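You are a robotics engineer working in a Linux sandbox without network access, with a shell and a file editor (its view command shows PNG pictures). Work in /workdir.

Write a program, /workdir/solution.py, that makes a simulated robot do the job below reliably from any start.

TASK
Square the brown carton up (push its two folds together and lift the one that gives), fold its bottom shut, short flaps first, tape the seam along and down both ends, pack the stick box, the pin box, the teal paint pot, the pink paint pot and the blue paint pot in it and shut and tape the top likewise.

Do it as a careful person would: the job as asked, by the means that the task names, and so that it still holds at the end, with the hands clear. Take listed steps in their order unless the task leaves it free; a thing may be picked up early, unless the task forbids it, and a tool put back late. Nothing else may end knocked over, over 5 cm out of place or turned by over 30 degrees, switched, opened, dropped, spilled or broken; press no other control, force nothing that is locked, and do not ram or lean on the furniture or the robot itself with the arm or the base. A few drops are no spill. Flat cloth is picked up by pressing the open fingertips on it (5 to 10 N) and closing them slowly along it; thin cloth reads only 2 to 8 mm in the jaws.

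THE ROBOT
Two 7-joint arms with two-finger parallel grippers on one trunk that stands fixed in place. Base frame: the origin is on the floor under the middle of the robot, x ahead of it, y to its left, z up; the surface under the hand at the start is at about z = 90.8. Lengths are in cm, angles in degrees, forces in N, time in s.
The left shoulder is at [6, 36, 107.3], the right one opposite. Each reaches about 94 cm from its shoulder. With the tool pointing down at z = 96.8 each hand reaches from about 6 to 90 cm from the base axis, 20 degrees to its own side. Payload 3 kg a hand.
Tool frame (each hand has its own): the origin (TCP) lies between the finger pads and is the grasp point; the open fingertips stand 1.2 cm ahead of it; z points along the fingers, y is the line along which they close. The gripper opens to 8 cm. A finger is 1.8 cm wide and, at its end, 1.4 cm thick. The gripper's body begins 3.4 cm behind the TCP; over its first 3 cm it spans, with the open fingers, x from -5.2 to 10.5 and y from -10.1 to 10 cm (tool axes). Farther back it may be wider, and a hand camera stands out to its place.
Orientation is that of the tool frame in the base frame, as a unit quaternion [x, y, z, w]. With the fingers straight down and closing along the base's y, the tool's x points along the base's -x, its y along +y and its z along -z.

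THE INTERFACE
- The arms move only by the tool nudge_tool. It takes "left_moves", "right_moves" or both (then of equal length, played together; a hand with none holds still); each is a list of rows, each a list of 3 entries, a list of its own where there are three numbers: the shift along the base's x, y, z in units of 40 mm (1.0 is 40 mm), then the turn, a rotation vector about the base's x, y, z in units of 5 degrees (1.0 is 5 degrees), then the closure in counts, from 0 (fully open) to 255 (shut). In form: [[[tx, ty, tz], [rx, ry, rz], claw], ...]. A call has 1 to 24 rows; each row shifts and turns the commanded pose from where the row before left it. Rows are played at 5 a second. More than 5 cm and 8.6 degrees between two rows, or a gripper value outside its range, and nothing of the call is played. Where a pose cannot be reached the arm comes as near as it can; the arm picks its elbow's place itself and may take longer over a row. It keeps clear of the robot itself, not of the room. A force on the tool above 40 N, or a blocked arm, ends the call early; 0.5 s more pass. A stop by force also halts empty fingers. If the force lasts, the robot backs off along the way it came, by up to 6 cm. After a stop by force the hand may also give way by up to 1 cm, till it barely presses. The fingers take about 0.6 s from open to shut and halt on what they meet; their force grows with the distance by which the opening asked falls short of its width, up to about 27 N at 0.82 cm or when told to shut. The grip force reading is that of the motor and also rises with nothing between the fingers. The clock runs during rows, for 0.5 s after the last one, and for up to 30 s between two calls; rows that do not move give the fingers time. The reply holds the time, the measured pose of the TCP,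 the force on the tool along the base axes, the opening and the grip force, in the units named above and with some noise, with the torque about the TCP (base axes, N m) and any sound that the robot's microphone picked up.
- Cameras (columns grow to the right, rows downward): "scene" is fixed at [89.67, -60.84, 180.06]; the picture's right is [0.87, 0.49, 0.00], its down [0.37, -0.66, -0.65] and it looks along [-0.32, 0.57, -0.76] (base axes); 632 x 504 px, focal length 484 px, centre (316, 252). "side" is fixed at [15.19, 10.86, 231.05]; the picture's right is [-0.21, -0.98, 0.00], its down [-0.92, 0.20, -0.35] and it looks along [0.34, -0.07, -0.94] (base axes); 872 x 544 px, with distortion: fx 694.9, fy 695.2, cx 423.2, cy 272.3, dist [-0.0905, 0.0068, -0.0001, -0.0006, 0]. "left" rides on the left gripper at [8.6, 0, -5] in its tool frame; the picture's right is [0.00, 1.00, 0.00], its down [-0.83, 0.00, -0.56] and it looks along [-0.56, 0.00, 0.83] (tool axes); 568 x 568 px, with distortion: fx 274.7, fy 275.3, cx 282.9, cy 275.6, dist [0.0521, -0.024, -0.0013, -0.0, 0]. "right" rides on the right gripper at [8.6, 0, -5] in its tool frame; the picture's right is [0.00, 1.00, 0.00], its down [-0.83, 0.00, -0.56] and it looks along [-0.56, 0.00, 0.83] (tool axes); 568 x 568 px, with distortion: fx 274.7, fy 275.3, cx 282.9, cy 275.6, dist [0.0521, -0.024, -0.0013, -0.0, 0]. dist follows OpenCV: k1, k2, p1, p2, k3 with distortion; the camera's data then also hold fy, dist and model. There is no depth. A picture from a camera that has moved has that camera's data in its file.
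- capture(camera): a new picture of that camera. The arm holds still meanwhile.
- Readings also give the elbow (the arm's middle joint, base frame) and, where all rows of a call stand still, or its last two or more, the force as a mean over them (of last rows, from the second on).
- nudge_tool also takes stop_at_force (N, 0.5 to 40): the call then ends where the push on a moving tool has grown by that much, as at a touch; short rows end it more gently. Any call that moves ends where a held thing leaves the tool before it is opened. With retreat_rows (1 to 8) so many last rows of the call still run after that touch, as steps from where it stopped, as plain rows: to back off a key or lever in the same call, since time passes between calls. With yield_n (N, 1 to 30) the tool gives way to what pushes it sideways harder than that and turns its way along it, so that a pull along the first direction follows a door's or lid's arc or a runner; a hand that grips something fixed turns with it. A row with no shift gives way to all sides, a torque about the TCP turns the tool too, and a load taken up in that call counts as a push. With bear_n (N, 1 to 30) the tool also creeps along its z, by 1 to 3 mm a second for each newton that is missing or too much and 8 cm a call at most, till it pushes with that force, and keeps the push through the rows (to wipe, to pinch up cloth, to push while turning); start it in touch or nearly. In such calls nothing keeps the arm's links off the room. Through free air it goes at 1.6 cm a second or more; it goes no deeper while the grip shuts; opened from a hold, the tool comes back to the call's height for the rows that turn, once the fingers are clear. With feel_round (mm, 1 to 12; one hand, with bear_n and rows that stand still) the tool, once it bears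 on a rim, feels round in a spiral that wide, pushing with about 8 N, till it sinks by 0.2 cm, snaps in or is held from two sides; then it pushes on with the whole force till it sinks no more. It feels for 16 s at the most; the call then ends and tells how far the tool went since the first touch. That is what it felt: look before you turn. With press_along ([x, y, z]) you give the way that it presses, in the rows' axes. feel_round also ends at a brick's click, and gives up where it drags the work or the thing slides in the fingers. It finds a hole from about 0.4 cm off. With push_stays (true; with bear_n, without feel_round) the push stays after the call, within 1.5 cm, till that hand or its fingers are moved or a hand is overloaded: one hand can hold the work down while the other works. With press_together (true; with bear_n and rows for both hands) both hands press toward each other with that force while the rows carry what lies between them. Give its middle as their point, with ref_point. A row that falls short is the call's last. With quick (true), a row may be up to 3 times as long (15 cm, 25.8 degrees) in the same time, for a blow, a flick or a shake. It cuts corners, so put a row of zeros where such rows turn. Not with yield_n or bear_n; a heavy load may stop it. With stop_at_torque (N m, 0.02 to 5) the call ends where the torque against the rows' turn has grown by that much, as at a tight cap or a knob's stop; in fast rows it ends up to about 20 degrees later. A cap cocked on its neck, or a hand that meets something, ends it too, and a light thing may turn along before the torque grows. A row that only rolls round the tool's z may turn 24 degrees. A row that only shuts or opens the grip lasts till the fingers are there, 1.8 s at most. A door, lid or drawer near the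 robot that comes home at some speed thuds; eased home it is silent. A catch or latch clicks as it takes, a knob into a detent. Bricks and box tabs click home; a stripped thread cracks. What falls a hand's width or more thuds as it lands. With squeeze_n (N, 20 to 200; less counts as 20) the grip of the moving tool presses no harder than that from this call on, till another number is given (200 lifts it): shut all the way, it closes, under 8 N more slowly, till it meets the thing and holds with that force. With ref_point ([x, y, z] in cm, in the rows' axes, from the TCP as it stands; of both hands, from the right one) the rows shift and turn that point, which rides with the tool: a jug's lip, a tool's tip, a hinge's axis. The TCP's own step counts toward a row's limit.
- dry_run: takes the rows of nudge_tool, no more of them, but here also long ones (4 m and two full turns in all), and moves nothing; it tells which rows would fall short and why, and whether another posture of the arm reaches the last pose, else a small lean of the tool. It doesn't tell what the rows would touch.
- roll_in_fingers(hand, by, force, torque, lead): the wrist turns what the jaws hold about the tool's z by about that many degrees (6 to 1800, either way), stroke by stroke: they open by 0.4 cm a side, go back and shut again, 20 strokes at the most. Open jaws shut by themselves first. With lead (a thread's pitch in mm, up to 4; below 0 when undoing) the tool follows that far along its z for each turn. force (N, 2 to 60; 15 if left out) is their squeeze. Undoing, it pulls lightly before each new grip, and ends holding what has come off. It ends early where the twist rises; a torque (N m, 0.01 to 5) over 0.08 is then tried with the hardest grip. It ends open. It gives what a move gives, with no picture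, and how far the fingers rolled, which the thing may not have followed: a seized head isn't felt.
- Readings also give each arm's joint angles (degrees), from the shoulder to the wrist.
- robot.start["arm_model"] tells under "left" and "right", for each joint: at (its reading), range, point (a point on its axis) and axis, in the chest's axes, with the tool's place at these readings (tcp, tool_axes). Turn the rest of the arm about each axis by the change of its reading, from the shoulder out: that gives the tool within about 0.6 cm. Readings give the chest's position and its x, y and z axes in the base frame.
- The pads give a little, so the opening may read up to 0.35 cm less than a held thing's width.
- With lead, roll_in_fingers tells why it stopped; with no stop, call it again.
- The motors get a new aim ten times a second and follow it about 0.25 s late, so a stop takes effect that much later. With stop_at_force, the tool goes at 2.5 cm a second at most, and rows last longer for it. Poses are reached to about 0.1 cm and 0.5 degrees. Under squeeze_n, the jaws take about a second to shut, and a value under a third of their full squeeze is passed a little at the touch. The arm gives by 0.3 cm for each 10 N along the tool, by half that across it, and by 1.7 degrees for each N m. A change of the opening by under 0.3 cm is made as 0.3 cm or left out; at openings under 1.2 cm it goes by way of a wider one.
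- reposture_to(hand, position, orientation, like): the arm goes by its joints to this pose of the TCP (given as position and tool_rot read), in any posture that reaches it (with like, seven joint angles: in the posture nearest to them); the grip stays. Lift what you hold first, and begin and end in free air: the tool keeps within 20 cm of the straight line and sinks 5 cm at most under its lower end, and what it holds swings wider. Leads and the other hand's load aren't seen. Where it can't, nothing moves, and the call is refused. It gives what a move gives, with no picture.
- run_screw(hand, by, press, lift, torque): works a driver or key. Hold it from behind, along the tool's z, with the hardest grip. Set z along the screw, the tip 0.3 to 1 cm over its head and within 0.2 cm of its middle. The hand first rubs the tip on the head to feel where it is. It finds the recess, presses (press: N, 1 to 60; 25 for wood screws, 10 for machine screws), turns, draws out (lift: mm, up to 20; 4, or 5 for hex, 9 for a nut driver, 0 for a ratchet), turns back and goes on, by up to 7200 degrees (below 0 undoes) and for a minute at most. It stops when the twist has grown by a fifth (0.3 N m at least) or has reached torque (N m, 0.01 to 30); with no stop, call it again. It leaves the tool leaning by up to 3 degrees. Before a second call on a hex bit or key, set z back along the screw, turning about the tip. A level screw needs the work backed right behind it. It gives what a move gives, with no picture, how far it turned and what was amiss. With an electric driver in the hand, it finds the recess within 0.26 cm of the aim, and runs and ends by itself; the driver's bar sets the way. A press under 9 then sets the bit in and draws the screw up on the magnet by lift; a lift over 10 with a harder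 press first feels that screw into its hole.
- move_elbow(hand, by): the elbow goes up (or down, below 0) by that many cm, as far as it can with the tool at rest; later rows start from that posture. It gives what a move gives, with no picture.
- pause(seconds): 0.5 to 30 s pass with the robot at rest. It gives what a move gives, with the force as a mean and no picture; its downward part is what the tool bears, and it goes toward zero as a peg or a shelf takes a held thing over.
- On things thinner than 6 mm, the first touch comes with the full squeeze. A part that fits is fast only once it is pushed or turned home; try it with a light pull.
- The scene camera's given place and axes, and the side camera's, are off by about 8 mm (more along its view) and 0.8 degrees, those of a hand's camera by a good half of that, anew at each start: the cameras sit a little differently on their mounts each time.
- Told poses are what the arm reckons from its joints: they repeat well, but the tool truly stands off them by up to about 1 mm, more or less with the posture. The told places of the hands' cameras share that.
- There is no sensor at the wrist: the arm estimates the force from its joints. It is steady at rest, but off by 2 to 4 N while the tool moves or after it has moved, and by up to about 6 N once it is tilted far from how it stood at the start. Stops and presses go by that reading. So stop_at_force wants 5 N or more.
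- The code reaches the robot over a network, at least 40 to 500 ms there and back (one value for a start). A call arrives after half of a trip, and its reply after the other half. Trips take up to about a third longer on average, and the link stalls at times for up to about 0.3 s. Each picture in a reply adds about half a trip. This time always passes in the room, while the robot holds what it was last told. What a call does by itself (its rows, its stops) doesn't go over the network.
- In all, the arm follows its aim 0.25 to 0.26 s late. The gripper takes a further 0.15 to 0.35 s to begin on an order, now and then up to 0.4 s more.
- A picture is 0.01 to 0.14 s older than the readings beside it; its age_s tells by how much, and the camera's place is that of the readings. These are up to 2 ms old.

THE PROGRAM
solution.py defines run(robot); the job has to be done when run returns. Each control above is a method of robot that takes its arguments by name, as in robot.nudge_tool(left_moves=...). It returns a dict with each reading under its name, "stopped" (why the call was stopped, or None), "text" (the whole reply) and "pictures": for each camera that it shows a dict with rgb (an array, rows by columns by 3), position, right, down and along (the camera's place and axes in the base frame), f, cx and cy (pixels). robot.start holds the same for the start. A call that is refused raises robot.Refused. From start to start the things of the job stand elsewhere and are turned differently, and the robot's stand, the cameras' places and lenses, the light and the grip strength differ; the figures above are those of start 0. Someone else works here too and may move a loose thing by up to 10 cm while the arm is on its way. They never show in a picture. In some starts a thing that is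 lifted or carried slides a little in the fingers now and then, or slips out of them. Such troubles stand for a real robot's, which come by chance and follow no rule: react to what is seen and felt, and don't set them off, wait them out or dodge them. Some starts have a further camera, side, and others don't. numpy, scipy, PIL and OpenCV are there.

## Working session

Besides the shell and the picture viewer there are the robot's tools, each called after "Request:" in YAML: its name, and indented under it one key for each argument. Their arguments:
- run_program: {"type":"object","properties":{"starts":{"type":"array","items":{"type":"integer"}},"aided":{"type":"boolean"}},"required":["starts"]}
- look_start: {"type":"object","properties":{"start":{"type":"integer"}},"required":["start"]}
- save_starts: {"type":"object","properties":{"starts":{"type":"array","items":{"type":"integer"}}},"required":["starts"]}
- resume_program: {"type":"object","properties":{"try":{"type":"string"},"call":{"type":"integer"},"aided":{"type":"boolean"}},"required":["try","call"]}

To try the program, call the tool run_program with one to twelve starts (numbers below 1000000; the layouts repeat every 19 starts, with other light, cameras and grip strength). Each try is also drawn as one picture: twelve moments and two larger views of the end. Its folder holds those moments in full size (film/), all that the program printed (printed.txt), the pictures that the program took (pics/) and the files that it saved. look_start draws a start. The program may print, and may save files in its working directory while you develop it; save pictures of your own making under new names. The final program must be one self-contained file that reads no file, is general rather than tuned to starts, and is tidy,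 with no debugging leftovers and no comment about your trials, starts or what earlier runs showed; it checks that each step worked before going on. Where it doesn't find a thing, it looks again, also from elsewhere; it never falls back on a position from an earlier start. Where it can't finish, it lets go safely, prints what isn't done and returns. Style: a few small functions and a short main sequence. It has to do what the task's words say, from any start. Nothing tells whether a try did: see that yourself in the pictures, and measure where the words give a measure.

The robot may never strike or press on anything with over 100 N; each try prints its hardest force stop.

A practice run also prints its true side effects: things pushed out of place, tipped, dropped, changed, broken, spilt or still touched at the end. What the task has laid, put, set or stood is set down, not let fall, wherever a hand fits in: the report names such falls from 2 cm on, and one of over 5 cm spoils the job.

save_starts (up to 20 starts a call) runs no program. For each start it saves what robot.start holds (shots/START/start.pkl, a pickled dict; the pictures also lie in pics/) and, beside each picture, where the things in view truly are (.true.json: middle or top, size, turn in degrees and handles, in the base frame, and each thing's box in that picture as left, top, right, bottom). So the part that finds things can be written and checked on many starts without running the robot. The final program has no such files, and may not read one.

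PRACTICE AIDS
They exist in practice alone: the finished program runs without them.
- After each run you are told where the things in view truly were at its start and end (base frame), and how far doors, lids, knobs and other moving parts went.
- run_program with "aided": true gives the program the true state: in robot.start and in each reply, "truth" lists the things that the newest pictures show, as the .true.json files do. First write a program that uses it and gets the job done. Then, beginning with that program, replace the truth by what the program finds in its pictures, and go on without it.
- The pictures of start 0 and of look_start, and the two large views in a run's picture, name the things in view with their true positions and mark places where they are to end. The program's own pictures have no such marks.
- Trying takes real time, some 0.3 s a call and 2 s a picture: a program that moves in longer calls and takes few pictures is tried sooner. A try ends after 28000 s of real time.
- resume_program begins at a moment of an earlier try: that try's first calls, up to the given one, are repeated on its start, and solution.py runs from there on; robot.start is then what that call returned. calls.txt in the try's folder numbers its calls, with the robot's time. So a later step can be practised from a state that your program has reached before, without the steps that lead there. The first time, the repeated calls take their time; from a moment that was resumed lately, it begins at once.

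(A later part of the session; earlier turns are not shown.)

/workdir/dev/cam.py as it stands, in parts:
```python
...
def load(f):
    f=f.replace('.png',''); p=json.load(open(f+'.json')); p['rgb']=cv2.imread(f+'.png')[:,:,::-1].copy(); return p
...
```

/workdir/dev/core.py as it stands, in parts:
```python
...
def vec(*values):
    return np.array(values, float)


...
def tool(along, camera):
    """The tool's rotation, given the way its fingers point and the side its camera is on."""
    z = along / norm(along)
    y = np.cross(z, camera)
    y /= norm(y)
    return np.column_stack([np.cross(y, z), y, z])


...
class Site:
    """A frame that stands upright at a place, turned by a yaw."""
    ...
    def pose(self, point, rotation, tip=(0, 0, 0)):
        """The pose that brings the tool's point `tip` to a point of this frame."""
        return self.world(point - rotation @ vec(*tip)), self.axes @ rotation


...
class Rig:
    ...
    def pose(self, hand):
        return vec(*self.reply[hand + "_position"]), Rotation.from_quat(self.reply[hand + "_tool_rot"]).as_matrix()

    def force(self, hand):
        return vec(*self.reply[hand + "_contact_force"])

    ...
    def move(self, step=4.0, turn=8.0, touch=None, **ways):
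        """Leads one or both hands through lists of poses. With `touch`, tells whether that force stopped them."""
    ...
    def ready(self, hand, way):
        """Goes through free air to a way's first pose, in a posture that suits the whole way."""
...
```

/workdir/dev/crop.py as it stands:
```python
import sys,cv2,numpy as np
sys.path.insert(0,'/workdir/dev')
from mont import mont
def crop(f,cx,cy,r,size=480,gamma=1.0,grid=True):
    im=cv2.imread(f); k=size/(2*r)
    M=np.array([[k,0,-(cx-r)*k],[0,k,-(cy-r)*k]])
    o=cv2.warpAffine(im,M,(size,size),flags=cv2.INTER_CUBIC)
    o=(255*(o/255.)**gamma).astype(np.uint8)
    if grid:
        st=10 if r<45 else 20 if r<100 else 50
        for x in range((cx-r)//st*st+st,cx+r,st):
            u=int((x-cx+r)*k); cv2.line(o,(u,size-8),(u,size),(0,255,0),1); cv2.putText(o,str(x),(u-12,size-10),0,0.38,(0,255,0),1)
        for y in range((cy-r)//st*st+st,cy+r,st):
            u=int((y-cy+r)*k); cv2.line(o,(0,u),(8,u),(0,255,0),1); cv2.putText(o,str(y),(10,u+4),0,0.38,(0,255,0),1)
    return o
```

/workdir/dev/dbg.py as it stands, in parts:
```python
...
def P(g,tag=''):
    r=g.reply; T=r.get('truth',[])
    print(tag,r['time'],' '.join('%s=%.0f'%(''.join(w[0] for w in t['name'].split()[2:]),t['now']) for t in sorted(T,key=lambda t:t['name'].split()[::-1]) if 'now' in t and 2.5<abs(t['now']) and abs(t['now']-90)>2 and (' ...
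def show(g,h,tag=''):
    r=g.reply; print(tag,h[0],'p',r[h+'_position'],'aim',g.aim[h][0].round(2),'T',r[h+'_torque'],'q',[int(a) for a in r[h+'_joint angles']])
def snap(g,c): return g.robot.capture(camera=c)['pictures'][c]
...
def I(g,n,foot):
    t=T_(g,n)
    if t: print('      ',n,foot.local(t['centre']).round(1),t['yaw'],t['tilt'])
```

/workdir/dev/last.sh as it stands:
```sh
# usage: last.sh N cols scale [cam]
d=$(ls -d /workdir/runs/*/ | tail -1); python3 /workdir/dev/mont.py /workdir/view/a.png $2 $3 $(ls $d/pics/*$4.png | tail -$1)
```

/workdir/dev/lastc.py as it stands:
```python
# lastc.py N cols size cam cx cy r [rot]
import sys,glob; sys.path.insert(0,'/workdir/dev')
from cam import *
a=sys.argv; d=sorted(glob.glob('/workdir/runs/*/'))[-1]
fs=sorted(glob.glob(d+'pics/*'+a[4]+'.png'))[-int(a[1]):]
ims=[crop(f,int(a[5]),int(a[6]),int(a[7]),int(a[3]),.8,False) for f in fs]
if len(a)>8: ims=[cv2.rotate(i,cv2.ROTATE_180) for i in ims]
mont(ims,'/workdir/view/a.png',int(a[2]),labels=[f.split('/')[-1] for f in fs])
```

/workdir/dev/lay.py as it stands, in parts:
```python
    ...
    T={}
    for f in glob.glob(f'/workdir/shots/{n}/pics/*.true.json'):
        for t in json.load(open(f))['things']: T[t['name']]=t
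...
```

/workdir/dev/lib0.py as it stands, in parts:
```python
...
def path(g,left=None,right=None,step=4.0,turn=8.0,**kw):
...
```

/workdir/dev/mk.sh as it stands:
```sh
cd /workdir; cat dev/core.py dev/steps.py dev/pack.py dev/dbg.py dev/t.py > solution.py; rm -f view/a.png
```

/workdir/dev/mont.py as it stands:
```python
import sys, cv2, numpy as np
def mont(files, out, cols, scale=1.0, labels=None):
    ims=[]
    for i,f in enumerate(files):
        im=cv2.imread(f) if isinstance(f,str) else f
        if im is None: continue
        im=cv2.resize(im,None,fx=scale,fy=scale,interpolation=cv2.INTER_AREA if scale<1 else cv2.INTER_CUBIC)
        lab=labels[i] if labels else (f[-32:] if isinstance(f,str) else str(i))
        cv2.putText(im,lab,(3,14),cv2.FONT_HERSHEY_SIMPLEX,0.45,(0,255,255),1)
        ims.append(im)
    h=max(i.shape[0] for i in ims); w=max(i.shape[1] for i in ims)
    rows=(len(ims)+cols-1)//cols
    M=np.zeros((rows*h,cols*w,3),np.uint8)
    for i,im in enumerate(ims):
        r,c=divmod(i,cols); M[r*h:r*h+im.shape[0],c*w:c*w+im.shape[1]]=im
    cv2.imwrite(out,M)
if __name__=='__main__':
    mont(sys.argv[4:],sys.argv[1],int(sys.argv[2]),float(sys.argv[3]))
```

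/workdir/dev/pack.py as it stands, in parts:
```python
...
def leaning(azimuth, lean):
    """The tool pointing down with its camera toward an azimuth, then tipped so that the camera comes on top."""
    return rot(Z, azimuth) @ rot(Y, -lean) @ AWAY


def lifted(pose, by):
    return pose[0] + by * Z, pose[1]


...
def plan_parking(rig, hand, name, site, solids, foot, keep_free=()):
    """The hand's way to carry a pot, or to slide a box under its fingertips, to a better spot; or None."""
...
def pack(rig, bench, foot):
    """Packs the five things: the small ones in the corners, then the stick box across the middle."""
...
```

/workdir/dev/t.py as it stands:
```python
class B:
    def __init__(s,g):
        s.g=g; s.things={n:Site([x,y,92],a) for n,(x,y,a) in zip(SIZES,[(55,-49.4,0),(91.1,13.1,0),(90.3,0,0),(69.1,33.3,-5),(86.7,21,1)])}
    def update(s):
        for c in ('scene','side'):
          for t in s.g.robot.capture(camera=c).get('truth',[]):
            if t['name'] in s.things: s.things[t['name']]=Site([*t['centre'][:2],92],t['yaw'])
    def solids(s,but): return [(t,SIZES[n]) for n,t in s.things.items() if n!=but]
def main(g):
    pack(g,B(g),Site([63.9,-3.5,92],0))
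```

Request:
resume_program:
  try: "045_start6"
  call: 155
  aided: true

```text
start 6: the program ran to its end; ended at 499 s after 59 calls; force stops 1, the hardest at 46 N; side effects: kit pins is still touched; kit carton right top is still touched; picture: runs/046_start6/film.png
truly, at the start (base frame, cm): brown carton middle [71.6, -4.2, 92.2], turned -90.0 degrees; stick box middle [86.7, 21.0, 93.4], turned 1.0 degrees; brown carton inside top [67.1, -4.2, 100.8], turned -90.0 degrees; pin box middle [69.1, 33.3, 93.8], turned -5.0 degrees; teal paint pot middle [91.1, 13.1, 94.0], turned -58.0 degrees; pink paint pot middle [90.3, 0.0, 94.0], turned -87.0 degrees; blue paint pot middle [55.0, -49.4, 94.0], turned 129.0 degrees; brown carton right bottom flap middle [62.6, -24.7, 92.5], turned to -0.0 degrees (shut 90.0, open 0.0); brown carton back bottom flap middle [62.2, -21.2, 93.2], turned to 0.0 degrees (shut 90.0, open 0.0); brown carton right wall middle [71.6, -24.8, 92.5], turned to 2.0 degrees (shut 90.0, open 0.0); brown carton back wall middle [71.6, -21.2, 93.2], turned to 178.0 degrees (shut 90.0, open 0.0); brown carton right top flap middle [80.6, -24.7, 92.5], turned to -0.0 degrees (shut 90.0, open 0.0); brown carton back top flap middle [80.9, -21.2, 93.2], turned to 0.0 degrees (shut 90.0, open 0.0); blue tape gun middle [76.9, -47.7, 94.9], turned 8.0 degrees; brown carton front bottom flap middle [62.2, -4.2, 92.2], turned to 0.0 degrees (shut 90.0, open 0.0); brown carton left bottom flap middle [62.6, -0.7, 92.9], turned to 0.0 degrees (shut 90.0, open 0.0)
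truly, at the end (base frame, cm): brown carton middle [55.7, -8.2, 97.2], turned 85.0 degrees; stick box middle [86.7, 21.0, 93.4], turned 1.0 degrees; brown carton inside top [64.3, -9.0, 92.8], turned 85.0 degrees; pin box middle [60.4, -3.3, 105.6], turned 0.0 degrees; teal paint pot middle [91.1, 13.1, 94.0], turned -58.0 degrees; pink paint pot middle [90.3, 0.0, 94.0], turned -87.0 degrees; blue paint pot middle [66.6, -13.5, 94.7], turned -61.0 degrees; brown carton front top flap middle [54.7, -8.1, 106.5], turned to -13.1 degrees (shut 90.0, open 0.0); brown carton right top flap middle [65.4, 3.4, 106.2], turned to 1.0 degrees (shut 90.0, open 0.0); brown carton right wall middle [65.4, 3.4, 97.2], turned to 88.1 degrees (shut 90.0, open 0.0); brown carton back top flap middle [73.7, -9.3, 106.6], turned to -9.3 degrees (shut 90.0, open 0.0); brown carton right bottom flap middle [65.2, -0.9, 92.6], turned to 89.7 degrees (shut 90.0, open 0.0); brown carton front bottom flap middle [60.0, -8.6, 92.2], turned to 89.9 degrees (shut 90.0, open 0.0); brown carton left top flap middle [63.2, -20.8, 106.2], turned to 0.0 degrees (shut 90.0, open 0.0); brown carton back wall middle [73.0, -9.2, 97.3], turned to 91.9 degrees (shut 90.0, open 0.0); brown carton back bottom flap middle [68.7, -8.8, 92.2], turned to 89.9 degrees (shut 90.0, open 0.0)
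truly, parts that move: brown carton right bottom flap turns from 90 (shut) to 0 (open) degrees: -0 at the start, -0 to 90 on the way, 89.7 at the end; brown carton back bottom flap turns from 90 (shut) to 0 (open) degrees: 0 at the start, 0 to 90.3 on the way, 89.9 at the end; brown carton right wall turns from 90 (shut) to 0 (open) degrees: 2 at the start, 2 to 88.1 on the way, 88.1 at the end; brown carton back wall turns from 90 (shut) to 0 (open) degrees: 178 at the start, 91.9 to 178 on the way, 91.9 at the end; brown carton right top flap turns from 90 (shut) to 0 (open) degrees: -0 at the start, -4.4 to 3.4 on the way, 1 at the end; brown carton back top flap turns from 90 (shut) to 0 (open) degrees: 0 at the start, -33.1 to 1.7 on the way, -9.3 at the end; brown carton front bottom flap turns from 90 (shut) to 0 (open) degrees: 0 at the start, 0 to 90.3 on the way, 89.9 at the end; brown carton left bottom flap turns from 90 (shut) to 0 (open) degrees: 0 at the start, 0 to 90 on the way, 89.7 at the end
took blue paint pot 362.4 btf=-9 ftf=-9 (55.2, -3.8, 97.2, 90.0, 90) [0.3, -1.0, -1.4] [0.9, -1.2, -1.1] 4.95 4.78 
over 374.6 btf=-9 ftf=-9 (55.2, -3.8, 97.2, 90.0, 90) [0.6, -0.1, 0.4] [0.1, -1.7, -2.5] 4.95 4.78 
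half 378.2 btf=-9 ftf=-9 (55.2, -3.8, 97.2, 90.0, 90) [0.4, 0.0, 0.2] [1.0, -1.4, -1.8] 4.95 4.78 
in 382.3 btf=-9 (55.2, -3.8, 97.2, 90.0, 90) [0.5, -0.8, 0.3] [0.8, -0.4, -1.3] 4.95 4.78 
       blue paint pot [ 3.1 -2.6  3.2] -50.0 12
       blue paint pot [ 3.1 -2.6  2.6] -50.0 8
behind 391.3 btf=-9 (55.2, -3.8, 97.2, 90.0, 90) [0.6, -0.3, -0.1] [-2.4, 7.7, 24.5] 4.95 0.0  r[0.12, 0.47, 1.52]
       blue paint pot [ 3.1 -2.2  2.9] -49.0 18
pushed 409.2 btf=-9 rtf=-4 (55.5, -6.8, 97.3, 88.0, 90) [0.2, 0.1, -1.4] [-7.3, -7.6, 31.5] 4.95 7.94  r[0.32, -0.34, 2.05]
       blue paint pot [ 3.  -8.6  2.8] -57.0 3
parked pin box [66.6 26.7 96.6] 431.2 btf=-9 ftf=-10 (55.5, -6.0, 97.3, 89.0, 90) [-0.4, 0.0, -0.9] [0.8, 0.2, -1.8] 0.0 6.05 
       pin box [68.8 33.7 93.8] -7.0 0
parked pin box [66.6 26.7 96.6] 445.2 btf=-9 ftf=-10 (55.5, -6.0, 97.3, 89.0, 90) [0.5, -0.1, -1.0] [2.2, 0.1, -2.2] 0.0 6.05 
       pin box [68.6 34.  93.8] -9.0 0
parked pin box [66.6 26.7 96.6] 459.3 btf=-9 ftf=-10 (55.5, -6.0, 97.3, 89.0, 90) [0.2, 0.2, -0.8] [1.5, 0.0, -1.1] 0.0 6.05 
       pin box [68.5 34.2 93.8] -9.0 0
parked pin box [73.1 26.8 96.7] 475.0 btf=-9 ftf=-10 (55.9, -8.2, 97.3, 84.0, 90) [1.0, 0.2, -0.6] [1.3, 0.1, -1.9] 0.0 6.05 
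       pin box [73.  27.2 93.8] -16.0 0
took pin box 488.5 btf=-9 ftf=-10 (55.9, -8.2, 97.3, 84.0, 90) [-0.5, -1.0, 0.4] [1.3, 0.1, -1.8] 4.9 6.05 
over 494.1 btf=-9 ftf=-10 (55.9, -8.2, 97.3, 84.0, 90) [0.4, 0.4, -1.5] [1.2, -0.6, -0.9] 4.9 6.05 
half 497.7 btf=-9 ftf=-12 rtf=3 (55.7, -8.2, 97.2, 85.0, 90) [-0.2, -1.8, 36.9] [1.0, -0.3, -0.5] 4.9 6.05  l[0.0, 0.09, 2.09]
FAILED the arm was stopped: stopped in row 2 (left hand): the force on the tool passed its limit at 46 N (the readings are from after the stop); the commanded pose is now the measured one [('main', 639), ('pack', 590), ('put_in', 560)]
 498.8 btf=-9 ftf=-13 (55.7, -8.2, 97.3, 85.0, 90) [-2.0, 1.0, 1.9] [0.8, 1.0, -0.4] 4.9 6.05 
 l p [61.12, -3.33, 106.59] aim [ 61.12  -3.33 106.59] T [0.06, -0.01, -0.16] q [59, 27, -29, 84, 10, 73, -150]
 r p [60.05, -29.37, 118.9] aim [ 59.9 -29.5 119. ] T [-0.09, -0.24, -0.21] q [19, -3, -12, 105, 0, 78, 7]
```

```bash
cd /workdir; sh dev/last.sh 4 4 0.55
```

```text
(no output)
```

View /workdir/view/a.png

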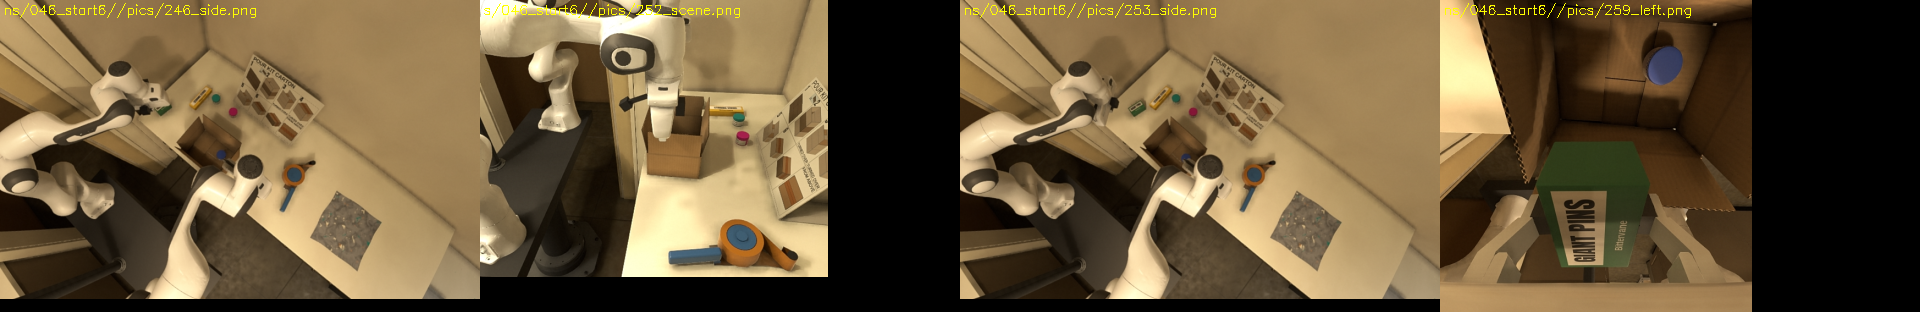

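```bash
cd /workdir; cp dev/t.py dev/t_pack.py; python3 - <<'E'
s=open('dev/t.py').read()
s=s[:s.index('def main')]+'''def main(g):
    b=B(g); foot=Site([63.9,-3.5,92],0); n='pin box'
    way=plan_parking(g,'left',n,b.things[n],b.solids(n)+[(foot,(20.5,25,19.3))],foot)
    print(way[2][1].round(2).tolist())
    g.ready('left',way); g.opening['left']=0
    g.move(left=[way[1],lifted(way[2],1.5)],step=2.5); P(g,'above'); I(g,n,foot)
    g.move(left=way[2:3],step=.6); P(g,'on'); I(g,n,foot); snap(g,'left')
    g.move(left=way[3:4],step=.6); P(g,'end'); I(g,n,foot)
    g.move(left=way[4:])
    g.ready('left',[(vec(52,22,112),tool(vec(.3,-1,.25),Z))])
    at=lambda z:foot.pose(vec(2.9,0,z),leaning(180,0))
    g.ready('right',[at(24.5),at(3)]); g.opening['right']=0
    for z in (13,10,8,7,6,5.5,5,4.5,4,3.5,3):
        g.move(right=[at(z)],step=1); P(g,z)
        if g.force('right')[2]>10: break
    snap(g,'left'); snap(g,'scene'); show(g,'right')
'''
open('dev/t.py','w').write(s)
E
sh dev/mk.sh
```

```text
(no output)
```

Request:
resume_program:
  try: "045_start6"
  call: 155
  aided: true

```text
start 6: the program ran to its end; ended at 351 s after 1 calls; force stops 0; side effects: none; picture: runs/047_start6/film.png
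truly, at the start (base frame, cm): brown carton middle [71.6, -4.2, 92.2], turned -90.0 degrees; stick box middle [86.7, 21.0, 93.4], turned 1.0 degrees; brown carton inside top [67.1, -4.2, 100.8], turned -90.0 degrees; pin box middle [69.1, 33.3, 93.8], turned -5.0 degrees; teal paint pot middle [91.1, 13.1, 94.0], turned -58.0 degrees; pink paint pot middle [90.3, 0.0, 94.0], turned -87.0 degrees; blue paint pot middle [55.0, -49.4, 94.0], turned 129.0 degrees; brown carton right bottom flap middle [62.6, -24.7, 92.5], turned to -0.0 degrees (shut 90.0, open 0.0); brown carton back bottom flap middle [62.2, -21.2, 93.2], turned to 0.0 degrees (shut 90.0, open 0.0); brown carton right wall middle [71.6, -24.8, 92.5], turned to 2.0 degrees (shut 90.0, open 0.0); brown carton back wall middle [71.6, -21.2, 93.2], turned to 178.0 degrees (shut 90.0, open 0.0); brown carton right top flap middle [80.6, -24.7, 92.5], turned to -0.0 degrees (shut 90.0, open 0.0); brown carton back top flap middle [80.9, -21.2, 93.2], turned to 0.0 degrees (shut 90.0, open 0.0); blue tape gun middle [76.9, -47.7, 94.9], turned 8.0 degrees; brown carton front bottom flap middle [62.2, -4.2, 92.2], turned to 0.0 degrees (shut 90.0, open 0.0); brown carton left bottom flap middle [62.6, -0.7, 92.9], turned to 0.0 degrees (shut 90.0, open 0.0)
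truly, at the end (base frame, cm): brown carton middle [55.2, -3.8, 97.2], turned 90.0 degrees; stick box middle [86.7, 21.0, 93.4], turned 1.0 degrees; brown carton inside top [63.9, -3.7, 92.8], turned 90.0 degrees; pin box middle [69.1, 33.3, 93.8], turned -5.0 degrees; teal paint pot middle [91.1, 13.1, 94.0], turned -58.0 degrees; pink paint pot middle [90.3, 0.0, 94.0], turned -87.0 degrees; blue paint pot middle [55.0, -49.4, 94.0], turned 129.0 degrees; brown carton front top flap middle [54.5, -3.8, 106.6], turned to -9.3 degrees (shut 90.0, open 0.0); brown carton right top flap middle [63.8, 8.7, 106.2], turned to -0.0 degrees (shut 90.0, open 0.0); brown carton left top flap middle [63.9, -15.6, 106.2], turned to 0.0 degrees (shut 90.0, open 0.0); brown carton back top flap middle [73.2, -3.2, 106.6], turned to -9.1 degrees (shut 90.0, open 0.0); brown carton front bottom flap middle [59.5, -3.8, 92.2], turned to 90.2 degrees (shut 90.0, open 0.0); brown carton right wall middle [63.8, 8.7, 97.2], turned to 88.1 degrees (shut 90.0, open 0.0); brown carton left wall middle [63.9, -15.6, 97.2], turned to 88.1 degrees (shut 90.0, open 0.0); brown carton right bottom flap middle [64.0, 4.4, 92.6], turned to 89.9 degrees (shut 90.0, open 0.0); brown carton left bottom flap middle [63.8, -11.3, 92.6], turned to 89.9 degrees (shut 90.0, open 0.0)
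truly, parts that move: brown carton right bottom flap turns from 90 (shut) to 0 (open) degrees: -0 at the start, -0 to 89.9 on the way, 89.9 at the end; brown carton back bottom flap turns from 90 (shut) to 0 (open) degrees: 0 at the start, 0 to 0 on the way, 0 at the end; brown carton right wall turns from 90 (shut) to 0 (open) degrees: 2 at the start, 2 to 88.1 on the way, 88.1 at the end; brown carton back wall turns from 90 (shut) to 0 (open) degrees: 178 at the start, 178 to 178 on the way, 178 at the end; brown carton right top flap turns from 90 (shut) to 0 (open) degrees: -0 at the start, -0 to -0 on the way, -0 at the end; brown carton back top flap turns from 90 (shut) to 0 (open) degrees: 0 at the start, -9.1 to 0 on the way, -9.1 at the end; brown carton front bottom flap turns from 90 (shut) to 0 (open) degrees: 0 at the start, 0 to 90.2 on the way, 90.2 at the end; brown carton left bottom flap turns from 90 (shut) to 0 (open) degrees: 0 at the start, 0 to 89.9 on the way, 89.9 at the end
[[0.37, 0.71, 0.6], [0.37, -0.71, 0.6], [0.85, 0.0, -0.53]]
FAILED it found no way there; nothing moved [('main', 642), ('ready', 229), ('call', 68)]
 350.6 btf=-9 ftf=-9 (55.2, -3.8, 97.2, 90.0, 90) [0.4, -0.1, -0.2] [0.8, -0.6, -1.5] 4.95 5.01 
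 l p [54.98, 21.99, 122.0] aim [ 54.98  21.99 122.  ] T [-0.03, 0.22, -0.25] q [19, -9, -3, 107, 0, 82, 16]
 r p [53.54, -2.78, 114.41] aim [ 53.54  -2.78 114.41] T [-0.05, -0.06, -0.06] q [31, 5, 9, 101, -18, 77, -43]
```

```bash
cd /workdir; sh dev/last.sh 3 3 0.75
```

```text
ls: cannot access '/workdir/runs/047_start6//pics/*.png': No such file or directory
Traceback (most recent call last):
  File "/workdir/dev/mont.py", line 18, in <module>
    mont(sys.argv[4:],sys.argv[1],int(sys.argv[2]),float(sys.argv[3]))
    ~~~~^^^^^^^^^^^^^^^^^^^^^^^^^^^^^^^^^^^^^^^^^^^^^^^^^^^^^^^^^^^^^^
  File "/workdir/dev/mont.py", line 11, in mont
    h=max(i.shape[0] for i in ims); w=max(i.shape[1] for i in ims)
ValueError: max() iterable argument is empty
```

View /workdir/view/a.png

```text
The path /workdir/view/a.png does not exist. Please provide a valid path.
```

```bash
cd /workdir; python3 - <<'E'
s=open('dev/t.py').read()
a=s.index("    way=plan_parking"); b=s.index("    g.ready('left',[(vec(52")
s=s[:a]+s[b:].replace("vec(52,22,112),tool(vec(.3,-1,.25),Z)","vec(58,16,110),tool(vec(0,-1,-.3),-Z)")
open('dev/t.py','w').write(s)
E
sh dev/mk.sh; python3 dev/fake.py | head -3
```

```text
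   repo left [  60    5  -59  125   81   82 -127]
   repo right [28 25  0 69  0 85 28]
13 [  60    5  -59  125   81   82 -127] [28 26  0 85  0 68 28] sway 43.1
```

Request:
resume_program:
  try: "045_start6"
  call: 155
  aided: true

```text
start 6: the program ran to its end; ended at 355 s after 1 calls; force stops 0; side effects: none; picture: runs/048_start6/film.png
truly, at the start (base frame, cm): brown carton middle [71.6, -4.2, 92.2], turned -90.0 degrees; stick box middle [86.7, 21.0, 93.4], turned 1.0 degrees; brown carton inside top [67.1, -4.2, 100.8], turned -90.0 degrees; pin box middle [69.1, 33.3, 93.8], turned -5.0 degrees; teal paint pot middle [91.1, 13.1, 94.0], turned -58.0 degrees; pink paint pot middle [90.3, 0.0, 94.0], turned -87.0 degrees; blue paint pot middle [55.0, -49.4, 94.0], turned 129.0 degrees; brown carton right bottom flap middle [62.6, -24.7, 92.5], turned to -0.0 degrees (shut 90.0, open 0.0); brown carton back bottom flap middle [62.2, -21.2, 93.2], turned to 0.0 degrees (shut 90.0, open 0.0); brown carton right wall middle [71.6, -24.8, 92.5], turned to 2.0 degrees (shut 90.0, open 0.0); brown carton back wall middle [71.6, -21.2, 93.2], turned to 178.0 degrees (shut 90.0, open 0.0); brown carton right top flap middle [80.6, -24.7, 92.5], turned to -0.0 degrees (shut 90.0, open 0.0); brown carton back top flap middle [80.9, -21.2, 93.2], turned to 0.0 degrees (shut 90.0, open 0.0); blue tape gun middle [76.9, -47.7, 94.9], turned 8.0 degrees; brown carton front bottom flap middle [62.2, -4.2, 92.2], turned to 0.0 degrees (shut 90.0, open 0.0); brown carton left bottom flap middle [62.6, -0.7, 92.9], turned to 0.0 degrees (shut 90.0, open 0.0)
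truly, at the end (base frame, cm): brown carton middle [55.2, -3.8, 97.2], turned 90.0 degrees; stick box middle [86.7, 21.0, 93.4], turned 1.0 degrees; brown carton inside top [63.9, -3.7, 92.8], turned 90.0 degrees; pin box middle [69.1, 33.3, 93.8], turned -5.0 degrees; teal paint pot middle [91.1, 13.1, 94.0], turned -58.0 degrees; pink paint pot middle [90.3, 0.0, 94.0], turned -87.0 degrees; blue paint pot middle [55.0, -49.4, 94.0], turned 129.0 degrees; brown carton front top flap middle [54.5, -3.8, 106.6], turned to -9.3 degrees (shut 90.0, open 0.0); brown carton right top flap middle [63.8, 8.7, 106.2], turned to -0.0 degrees (shut 90.0, open 0.0); brown carton right wall middle [63.8, 8.7, 97.2], turned to 88.1 degrees (shut 90.0, open 0.0); brown carton left top flap middle [63.9, -15.6, 106.2], turned to 0.0 degrees (shut 90.0, open 0.0); brown carton back top flap middle [73.2, -3.2, 106.6], turned to -9.1 degrees (shut 90.0, open 0.0); brown carton right bottom flap middle [64.0, 4.4, 92.6], turned to 89.9 degrees (shut 90.0, open 0.0); brown carton front bottom flap middle [59.5, -3.8, 92.2], turned to 90.2 degrees (shut 90.0, open 0.0); brown carton left wall middle [63.9, -15.6, 97.2], turned to 88.1 degrees (shut 90.0, open 0.0); brown carton left bottom flap middle [63.8, -11.3, 92.6], turned to 89.9 degrees (shut 90.0, open 0.0)
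truly, parts that move: brown carton right bottom flap turns from 90 (shut) to 0 (open) degrees: -0 at the start, -0 to 89.9 on the way, 89.9 at the end; brown carton back bottom flap turns from 90 (shut) to 0 (open) degrees: 0 at the start, 0 to 0 on the way, 0 at the end; brown carton right wall turns from 90 (shut) to 0 (open) degrees: 2 at the start, 2 to 88.1 on the way, 88.1 at the end; brown carton back wall turns from 90 (shut) to 0 (open) degrees: 178 at the start, 178 to 178 on the way, 178 at the end; brown carton right top flap turns from 90 (shut) to 0 (open) degrees: -0 at the start, -0 to -0 on the way, -0 at the end; brown carton back top flap turns from 90 (shut) to 0 (open) degrees: 0 at the start, -9.1 to 0 on the way, -9.1 at the end; brown carton front bottom flap turns from 90 (shut) to 0 (open) degrees: 0 at the start, 0 to 90.2 on the way, 90.2 at the end; brown carton left bottom flap turns from 90 (shut) to 0 (open) degrees: 0 at the start, 0 to 89.9 on the way, 89.9 at the end
FAILED stopped (left hand): the arm was blocked; the commanded pose is now the measured one [('main', 640), ('ready', 234)]
 354.8 btf=-9 ftf=-9 (55.2, -3.8, 97.2, 90.0, 90) [0.8, 0.7, 0.4] [0.2, 0.1, -2.1] 4.95 5.01 
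 l p [57.6, 15.59, 109.97] aim [ 57.6   15.59 109.97] T [-0.27, 0.18, -0.39] q [61, 5, -60, 124, 78, 82, -123]
 r p [53.55, -2.78, 114.43] aim [ 53.54  -2.78 114.41] T [-0.2, -0.2, 0.06] q [31, 5, 9, 101, -18, 77, -43]
```

```bash
cd /workdir; sh dev/last.sh 2 2 0.9
```

```text
ls: cannot access '/workdir/runs/048_start6//pics/*.png': No such file or directory
Traceback (most recent call last):
  File "/workdir/dev/mont.py", line 18, in <module>
    mont(sys.argv[4:],sys.argv[1],int(sys.argv[2]),float(sys.argv[3]))
    ~~~~^^^^^^^^^^^^^^^^^^^^^^^^^^^^^^^^^^^^^^^^^^^^^^^^^^^^^^^^^^^^^^
  File "/workdir/dev/mont.py", line 11, in mont
    h=max(i.shape[0] for i in ims); w=max(i.shape[1] for i in ims)
ValueError: max() iterable argument is empty
```

View /workdir/view/a.png

```text
The path /workdir/view/a.png does not exist. Please provide a valid path.
```

```bash
cd /workdir; sed -i "/g.ready('left',\[(vec(58/d; s/snap(g,'left'); snap(g,'scene')/snap(g,'scene')/" dev/t.py; sh dev/mk.sh
```

```text
(no output)
```

Request:
resume_program:
  try: "045_start6"
  call: 155
  aided: true

```text
start 6: the program ran to its end; ended at 368 s after 13 calls; force stops 0; side effects: kit carton front top is still touched; picture: runs/049_start6/film.png
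truly, at the start (base frame, cm): brown carton middle [71.6, -4.2, 92.2], turned -90.0 degrees; stick box middle [86.7, 21.0, 93.4], turned 1.0 degrees; brown carton inside top [67.1, -4.2, 100.8], turned -90.0 degrees; pin box middle [69.1, 33.3, 93.8], turned -5.0 degrees; teal paint pot middle [91.1, 13.1, 94.0], turned -58.0 degrees; pink paint pot middle [90.3, 0.0, 94.0], turned -87.0 degrees; blue paint pot middle [55.0, -49.4, 94.0], turned 129.0 degrees; brown carton right bottom flap middle [62.6, -24.7, 92.5], turned to -0.0 degrees (shut 90.0, open 0.0); brown carton back bottom flap middle [62.2, -21.2, 93.2], turned to 0.0 degrees (shut 90.0, open 0.0); brown carton right wall middle [71.6, -24.8, 92.5], turned to 2.0 degrees (shut 90.0, open 0.0); brown carton back wall middle [71.6, -21.2, 93.2], turned to 178.0 degrees (shut 90.0, open 0.0); brown carton right top flap middle [80.6, -24.7, 92.5], turned to -0.0 degrees (shut 90.0, open 0.0); brown carton back top flap middle [80.9, -21.2, 93.2], turned to 0.0 degrees (shut 90.0, open 0.0); blue tape gun middle [76.9, -47.7, 94.9], turned 8.0 degrees; brown carton front bottom flap middle [62.2, -4.2, 92.2], turned to 0.0 degrees (shut 90.0, open 0.0); brown carton left bottom flap middle [62.6, -0.7, 92.9], turned to 0.0 degrees (shut 90.0, open 0.0)
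truly, at the end (base frame, cm): brown carton middle [55.2, -3.8, 97.2], turned 90.0 degrees; stick box middle [86.7, 21.0, 93.4], turned 1.0 degrees; brown carton inside top [63.9, -3.7, 92.8], turned 90.0 degrees; pin box middle [69.1, 33.3, 93.8], turned -5.0 degrees; teal paint pot middle [91.1, 13.1, 94.0], turned -58.0 degrees; pink paint pot middle [90.3, 0.0, 94.0], turned -87.0 degrees; blue paint pot middle [55.0, -49.4, 94.0], turned 129.0 degrees; brown carton back bottom flap middle [68.2, -3.2, 92.2], turned to 90.2 degrees (shut 90.0, open 0.0); brown carton back wall middle [72.6, -3.2, 97.2], turned to 91.9 degrees (shut 90.0, open 0.0); brown carton front bottom flap middle [59.5, -3.8, 92.2], turned to 90.2 degrees (shut 90.0, open 0.0); brown carton right bottom flap middle [64.0, 4.4, 92.6], turned to 89.9 degrees (shut 90.0, open 0.0); brown carton left bottom flap middle [63.8, -11.3, 92.6], turned to 89.9 degrees (shut 90.0, open 0.0); brown carton left wall middle [63.9, -15.6, 97.2], turned to 88.1 degrees (shut 90.0, open 0.0); brown carton right wall middle [63.8, 8.7, 97.2], turned to 88.1 degrees (shut 90.0, open 0.0); brown carton back top flap middle [73.2, -3.2, 106.6], turned to -9.1 degrees (shut 90.0, open 0.0); brown carton left top flap middle [63.9, -15.6, 106.2], turned to 0.0 degrees (shut 90.0, open 0.0)
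truly, parts that move: brown carton right bottom flap turns from 90 (shut) to 0 (open) degrees: -0 at the start, -0 to 89.9 on the way, 89.9 at the end; brown carton back bottom flap turns from 90 (shut) to 0 (open) degrees: 0 at the start, 0 to 90.2 on the way, 90.2 at the end; brown carton right wall turns from 90 (shut) to 0 (open) degrees: 2 at the start, 2 to 88.1 on the way, 88.1 at the end; brown carton back wall turns from 90 (shut) to 0 (open) degrees: 178 at the start, 91.9 to 178 on the way, 91.9 at the end; brown carton right top flap turns from 90 (shut) to 0 (open) degrees: -0 at the start, -0 to -0 on the way, -0 at the end; brown carton back top flap turns from 90 (shut) to 0 (open) degrees: 0 at the start, -9.1 to 0 on the way, -9.1 at the end; brown carton front bottom flap turns from 90 (shut) to 0 (open) degrees: 0 at the start, 0 to 90.2 on the way, 90.2 at the end; brown carton left bottom flap turns from 90 (shut) to 0 (open) degrees: 0 at the start, 0 to 89.9 on the way, 89.9 at the end
13 356.6 btf=-9 ftf=-9 (55.2, -3.8, 97.2, 90.0, 90) [-0.3, -1.0, 0.5] [0.9, -0.5, 0.8] 4.95 0.0 
10 357.9 btf=-9 ftf=-9 (55.2, -3.8, 97.2, 90.0, 90) [-0.5, -1.2, 0.5] [0.2, -0.1, -0.6] 4.95 0.0 
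8 359.1 btf=-9 ftf=-9 (55.2, -3.8, 97.2, 90.0, 90) [-0.4, -1.1, 0.5] [0.7, -0.6, -0.9] 4.95 0.0 
7 360.1 btf=-9 (55.2, -3.8, 97.2, 90.0, 90) [-0.4, -1.2, 0.5] [1.4, -0.9, -1.3] 4.95 0.0 
6 361.1 btf=-9 (55.2, -3.8, 97.2, 90.0, 90) [-0.4, -1.1, 0.5] [1.2, -0.8, -1.4] 4.95 0.0 
5.5 362.1 btf=-9 (55.2, -3.8, 97.2, 90.0, 90) [-0.4, -1.1, 0.6] [0.8, 0.0, -0.9] 4.95 0.0 
5 363.1 btf=-9 (55.2, -3.8, 97.2, 90.0, 90) [-0.5, -1.2, 0.6] [-0.4, 0.7, -0.3] 4.95 0.0 
4.5 364.1 btf=-9 (55.2, -3.8, 97.2, 90.0, 90) [-0.4, -1.1, 0.5] [0.1, 0.0, 0.1] 4.95 0.0 
4 365.0 btf=-9 (55.2, -3.8, 97.2, 90.0, 90) [-0.4, -1.1, 0.6] [-0.1, 0.1, -0.3] 4.95 0.0 
3.5 366.0 btf=-9 (55.2, -3.8, 97.2, 90.0, 90) [-0.4, -1.1, 0.6] [0.0, 0.9, -0.3] 4.95 0.0 
3 367.0 btf=-9 (55.2, -3.8, 97.2, 90.0, 90) [-0.4, -1.2, 0.6] [0.5, 0.1, 0.2] 4.95 0.0 
 r p [66.88, -3.51, 95.12] aim [66.8 -3.5 95. ] T [-0.09, -0.11, 0.06] q [27, 31, 1, 91, 0, 56, 28]
```

```bash
cd /workdir; python3 dev/lastc.py 1 1 600 scene 340 230 110
```

```text
(no output)
```

View /workdir/view/a.png

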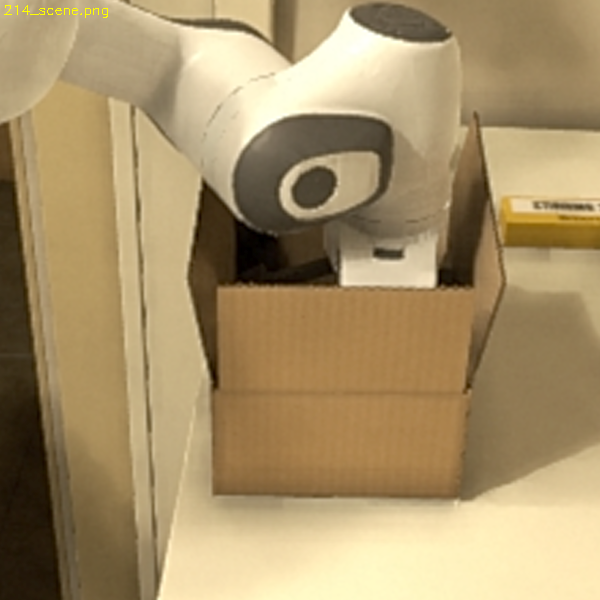

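```bash
cd /workdir
cat > /tmp/col.py <<'E'
import sys; sys.path.insert(0,'/workdir/dev')
from cam import *
import glob,collections
S=collections.defaultdict(list)
def white(rgb):
    v=rgb[::4,::4].reshape(-1,3).astype(float); v=v[v.max(1)<250]; v=v[v[:,2]>=np.percentile(v[:,2],60)]; return np.median(v,0)
for f in sorted(glob.glob('/workdir/shots/*/pics/*.true.json')):
    p=load(f.replace('.true.json','')); w=white(p['rgb']); S['white'].append([np.log(w[0]/w[1]),np.log(w[2]/w[1]),w[1]/255])
    L=np.log((cv2.GaussianBlur(p['rgb'].astype(np.float32),(0,0),1)+6)/(w+6)); C=np.dstack([L[...,0]-L[...,1],L[...,2]-L[...,1],L[...,1]])
    for t in json.load(open(f))['things']:
        n=t['name']
        if 'box' not in t: continue
        l,tp,r,b=[max(0,int(v)) for v in t['box']]; c=C[tp:b,l:r].reshape(-1,3)
        if len(c)<100: continue
        if 'back wall' in n: S['carton'].append(np.median(c,0))
        for key,nm,d,q in (('teal','teal',(-1,0),75),('pink','pink',(1,.5),75),('blue paint','blue',(0,1),75),('pin box','pin',(-1,-.5),75),('stick','stick',(0,-1),75),('gun','handle',(-1,1),88),('gun','roll',(1,-1),88)):
            if key in n: s=c[:,:2]@d; S[nm].append(np.median(c[s>=np.percentile(s,q)],0))
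for k,v in S.items(): v=np.array(v); print(k,len(v),*[np.percentile(v[:,i],[2,10,50,90,98]).round(2) for i in range(3)])
ims=[]
for n in (0,2,6,10,14,17):
  for c in ('left','right'):
    p=load(f'/workdir/shots/{n}/pics/000_{c}'); w=white(p['rgb']); ims.append(np.clip(p['rgb']/w*190,0,255).astype(np.uint8)[:400,:,::-1].copy())
mont(ims,'/workdir/view/a.png',4,.6)
E
python3 /tmp/col.py
```

```text
white 76 [0.12 0.15 0.18 0.21 0.23] [-0.44 -0.39 -0.34 -0.29 -0.25] [0.46 0.5  0.56 0.62 0.67]
stick 73 [0.15 0.17 0.2  0.23 0.23] [-1.09 -1.06 -0.97 -0.8  -0.45] [-0.94 -0.72 -0.48 -0.28 -0.12]
pin 64 [-0.48 -0.47 -0.43 -0.36 -0.31] [-0.39 -0.36 -0.28 -0.24 -0.22] [-1.24 -1.15 -0.73 -0.53 -0.42]
teal 63 [-1.25 -1.24 -1.12 -0.89 -0.43] [-0.03  0.02  0.07  0.1   0.11] [-0.81 -0.67 -0.46 -0.3  -0.19]
pink 61 [0.31 1.27 1.55 1.63 1.67] [0.16 0.96 1.31 1.37 1.41] [-1.77 -1.74 -1.61 -1.41 -0.67]
carton 75 [0.17 0.18 0.2  0.21 0.22] [-0.31 -0.29 -0.26 -0.23 -0.22] [-0.82 -0.7  -0.48 -0.35 -0.3 ]
blue 55 [-0.46 -0.44 -0.38 -0.26 -0.17] [0.64 0.75 0.85 0.89 0.91] [-1.14 -0.95 -0.74 -0.5  -0.35]
handle 19 [-0.5  -0.48 -0.44 -0.21 -0.11] [0.17 0.29 0.47 0.5  0.5 ] [-0.83 -0.79 -0.7  -0.35  0.42]
roll 19 [-0.01  0.19  0.38  0.4   0.4 ] [-0.85 -0.79 -0.68 -0.23  0.03] [-0.79 -0.71 -0.6  -0.38 -0.1 ]
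```

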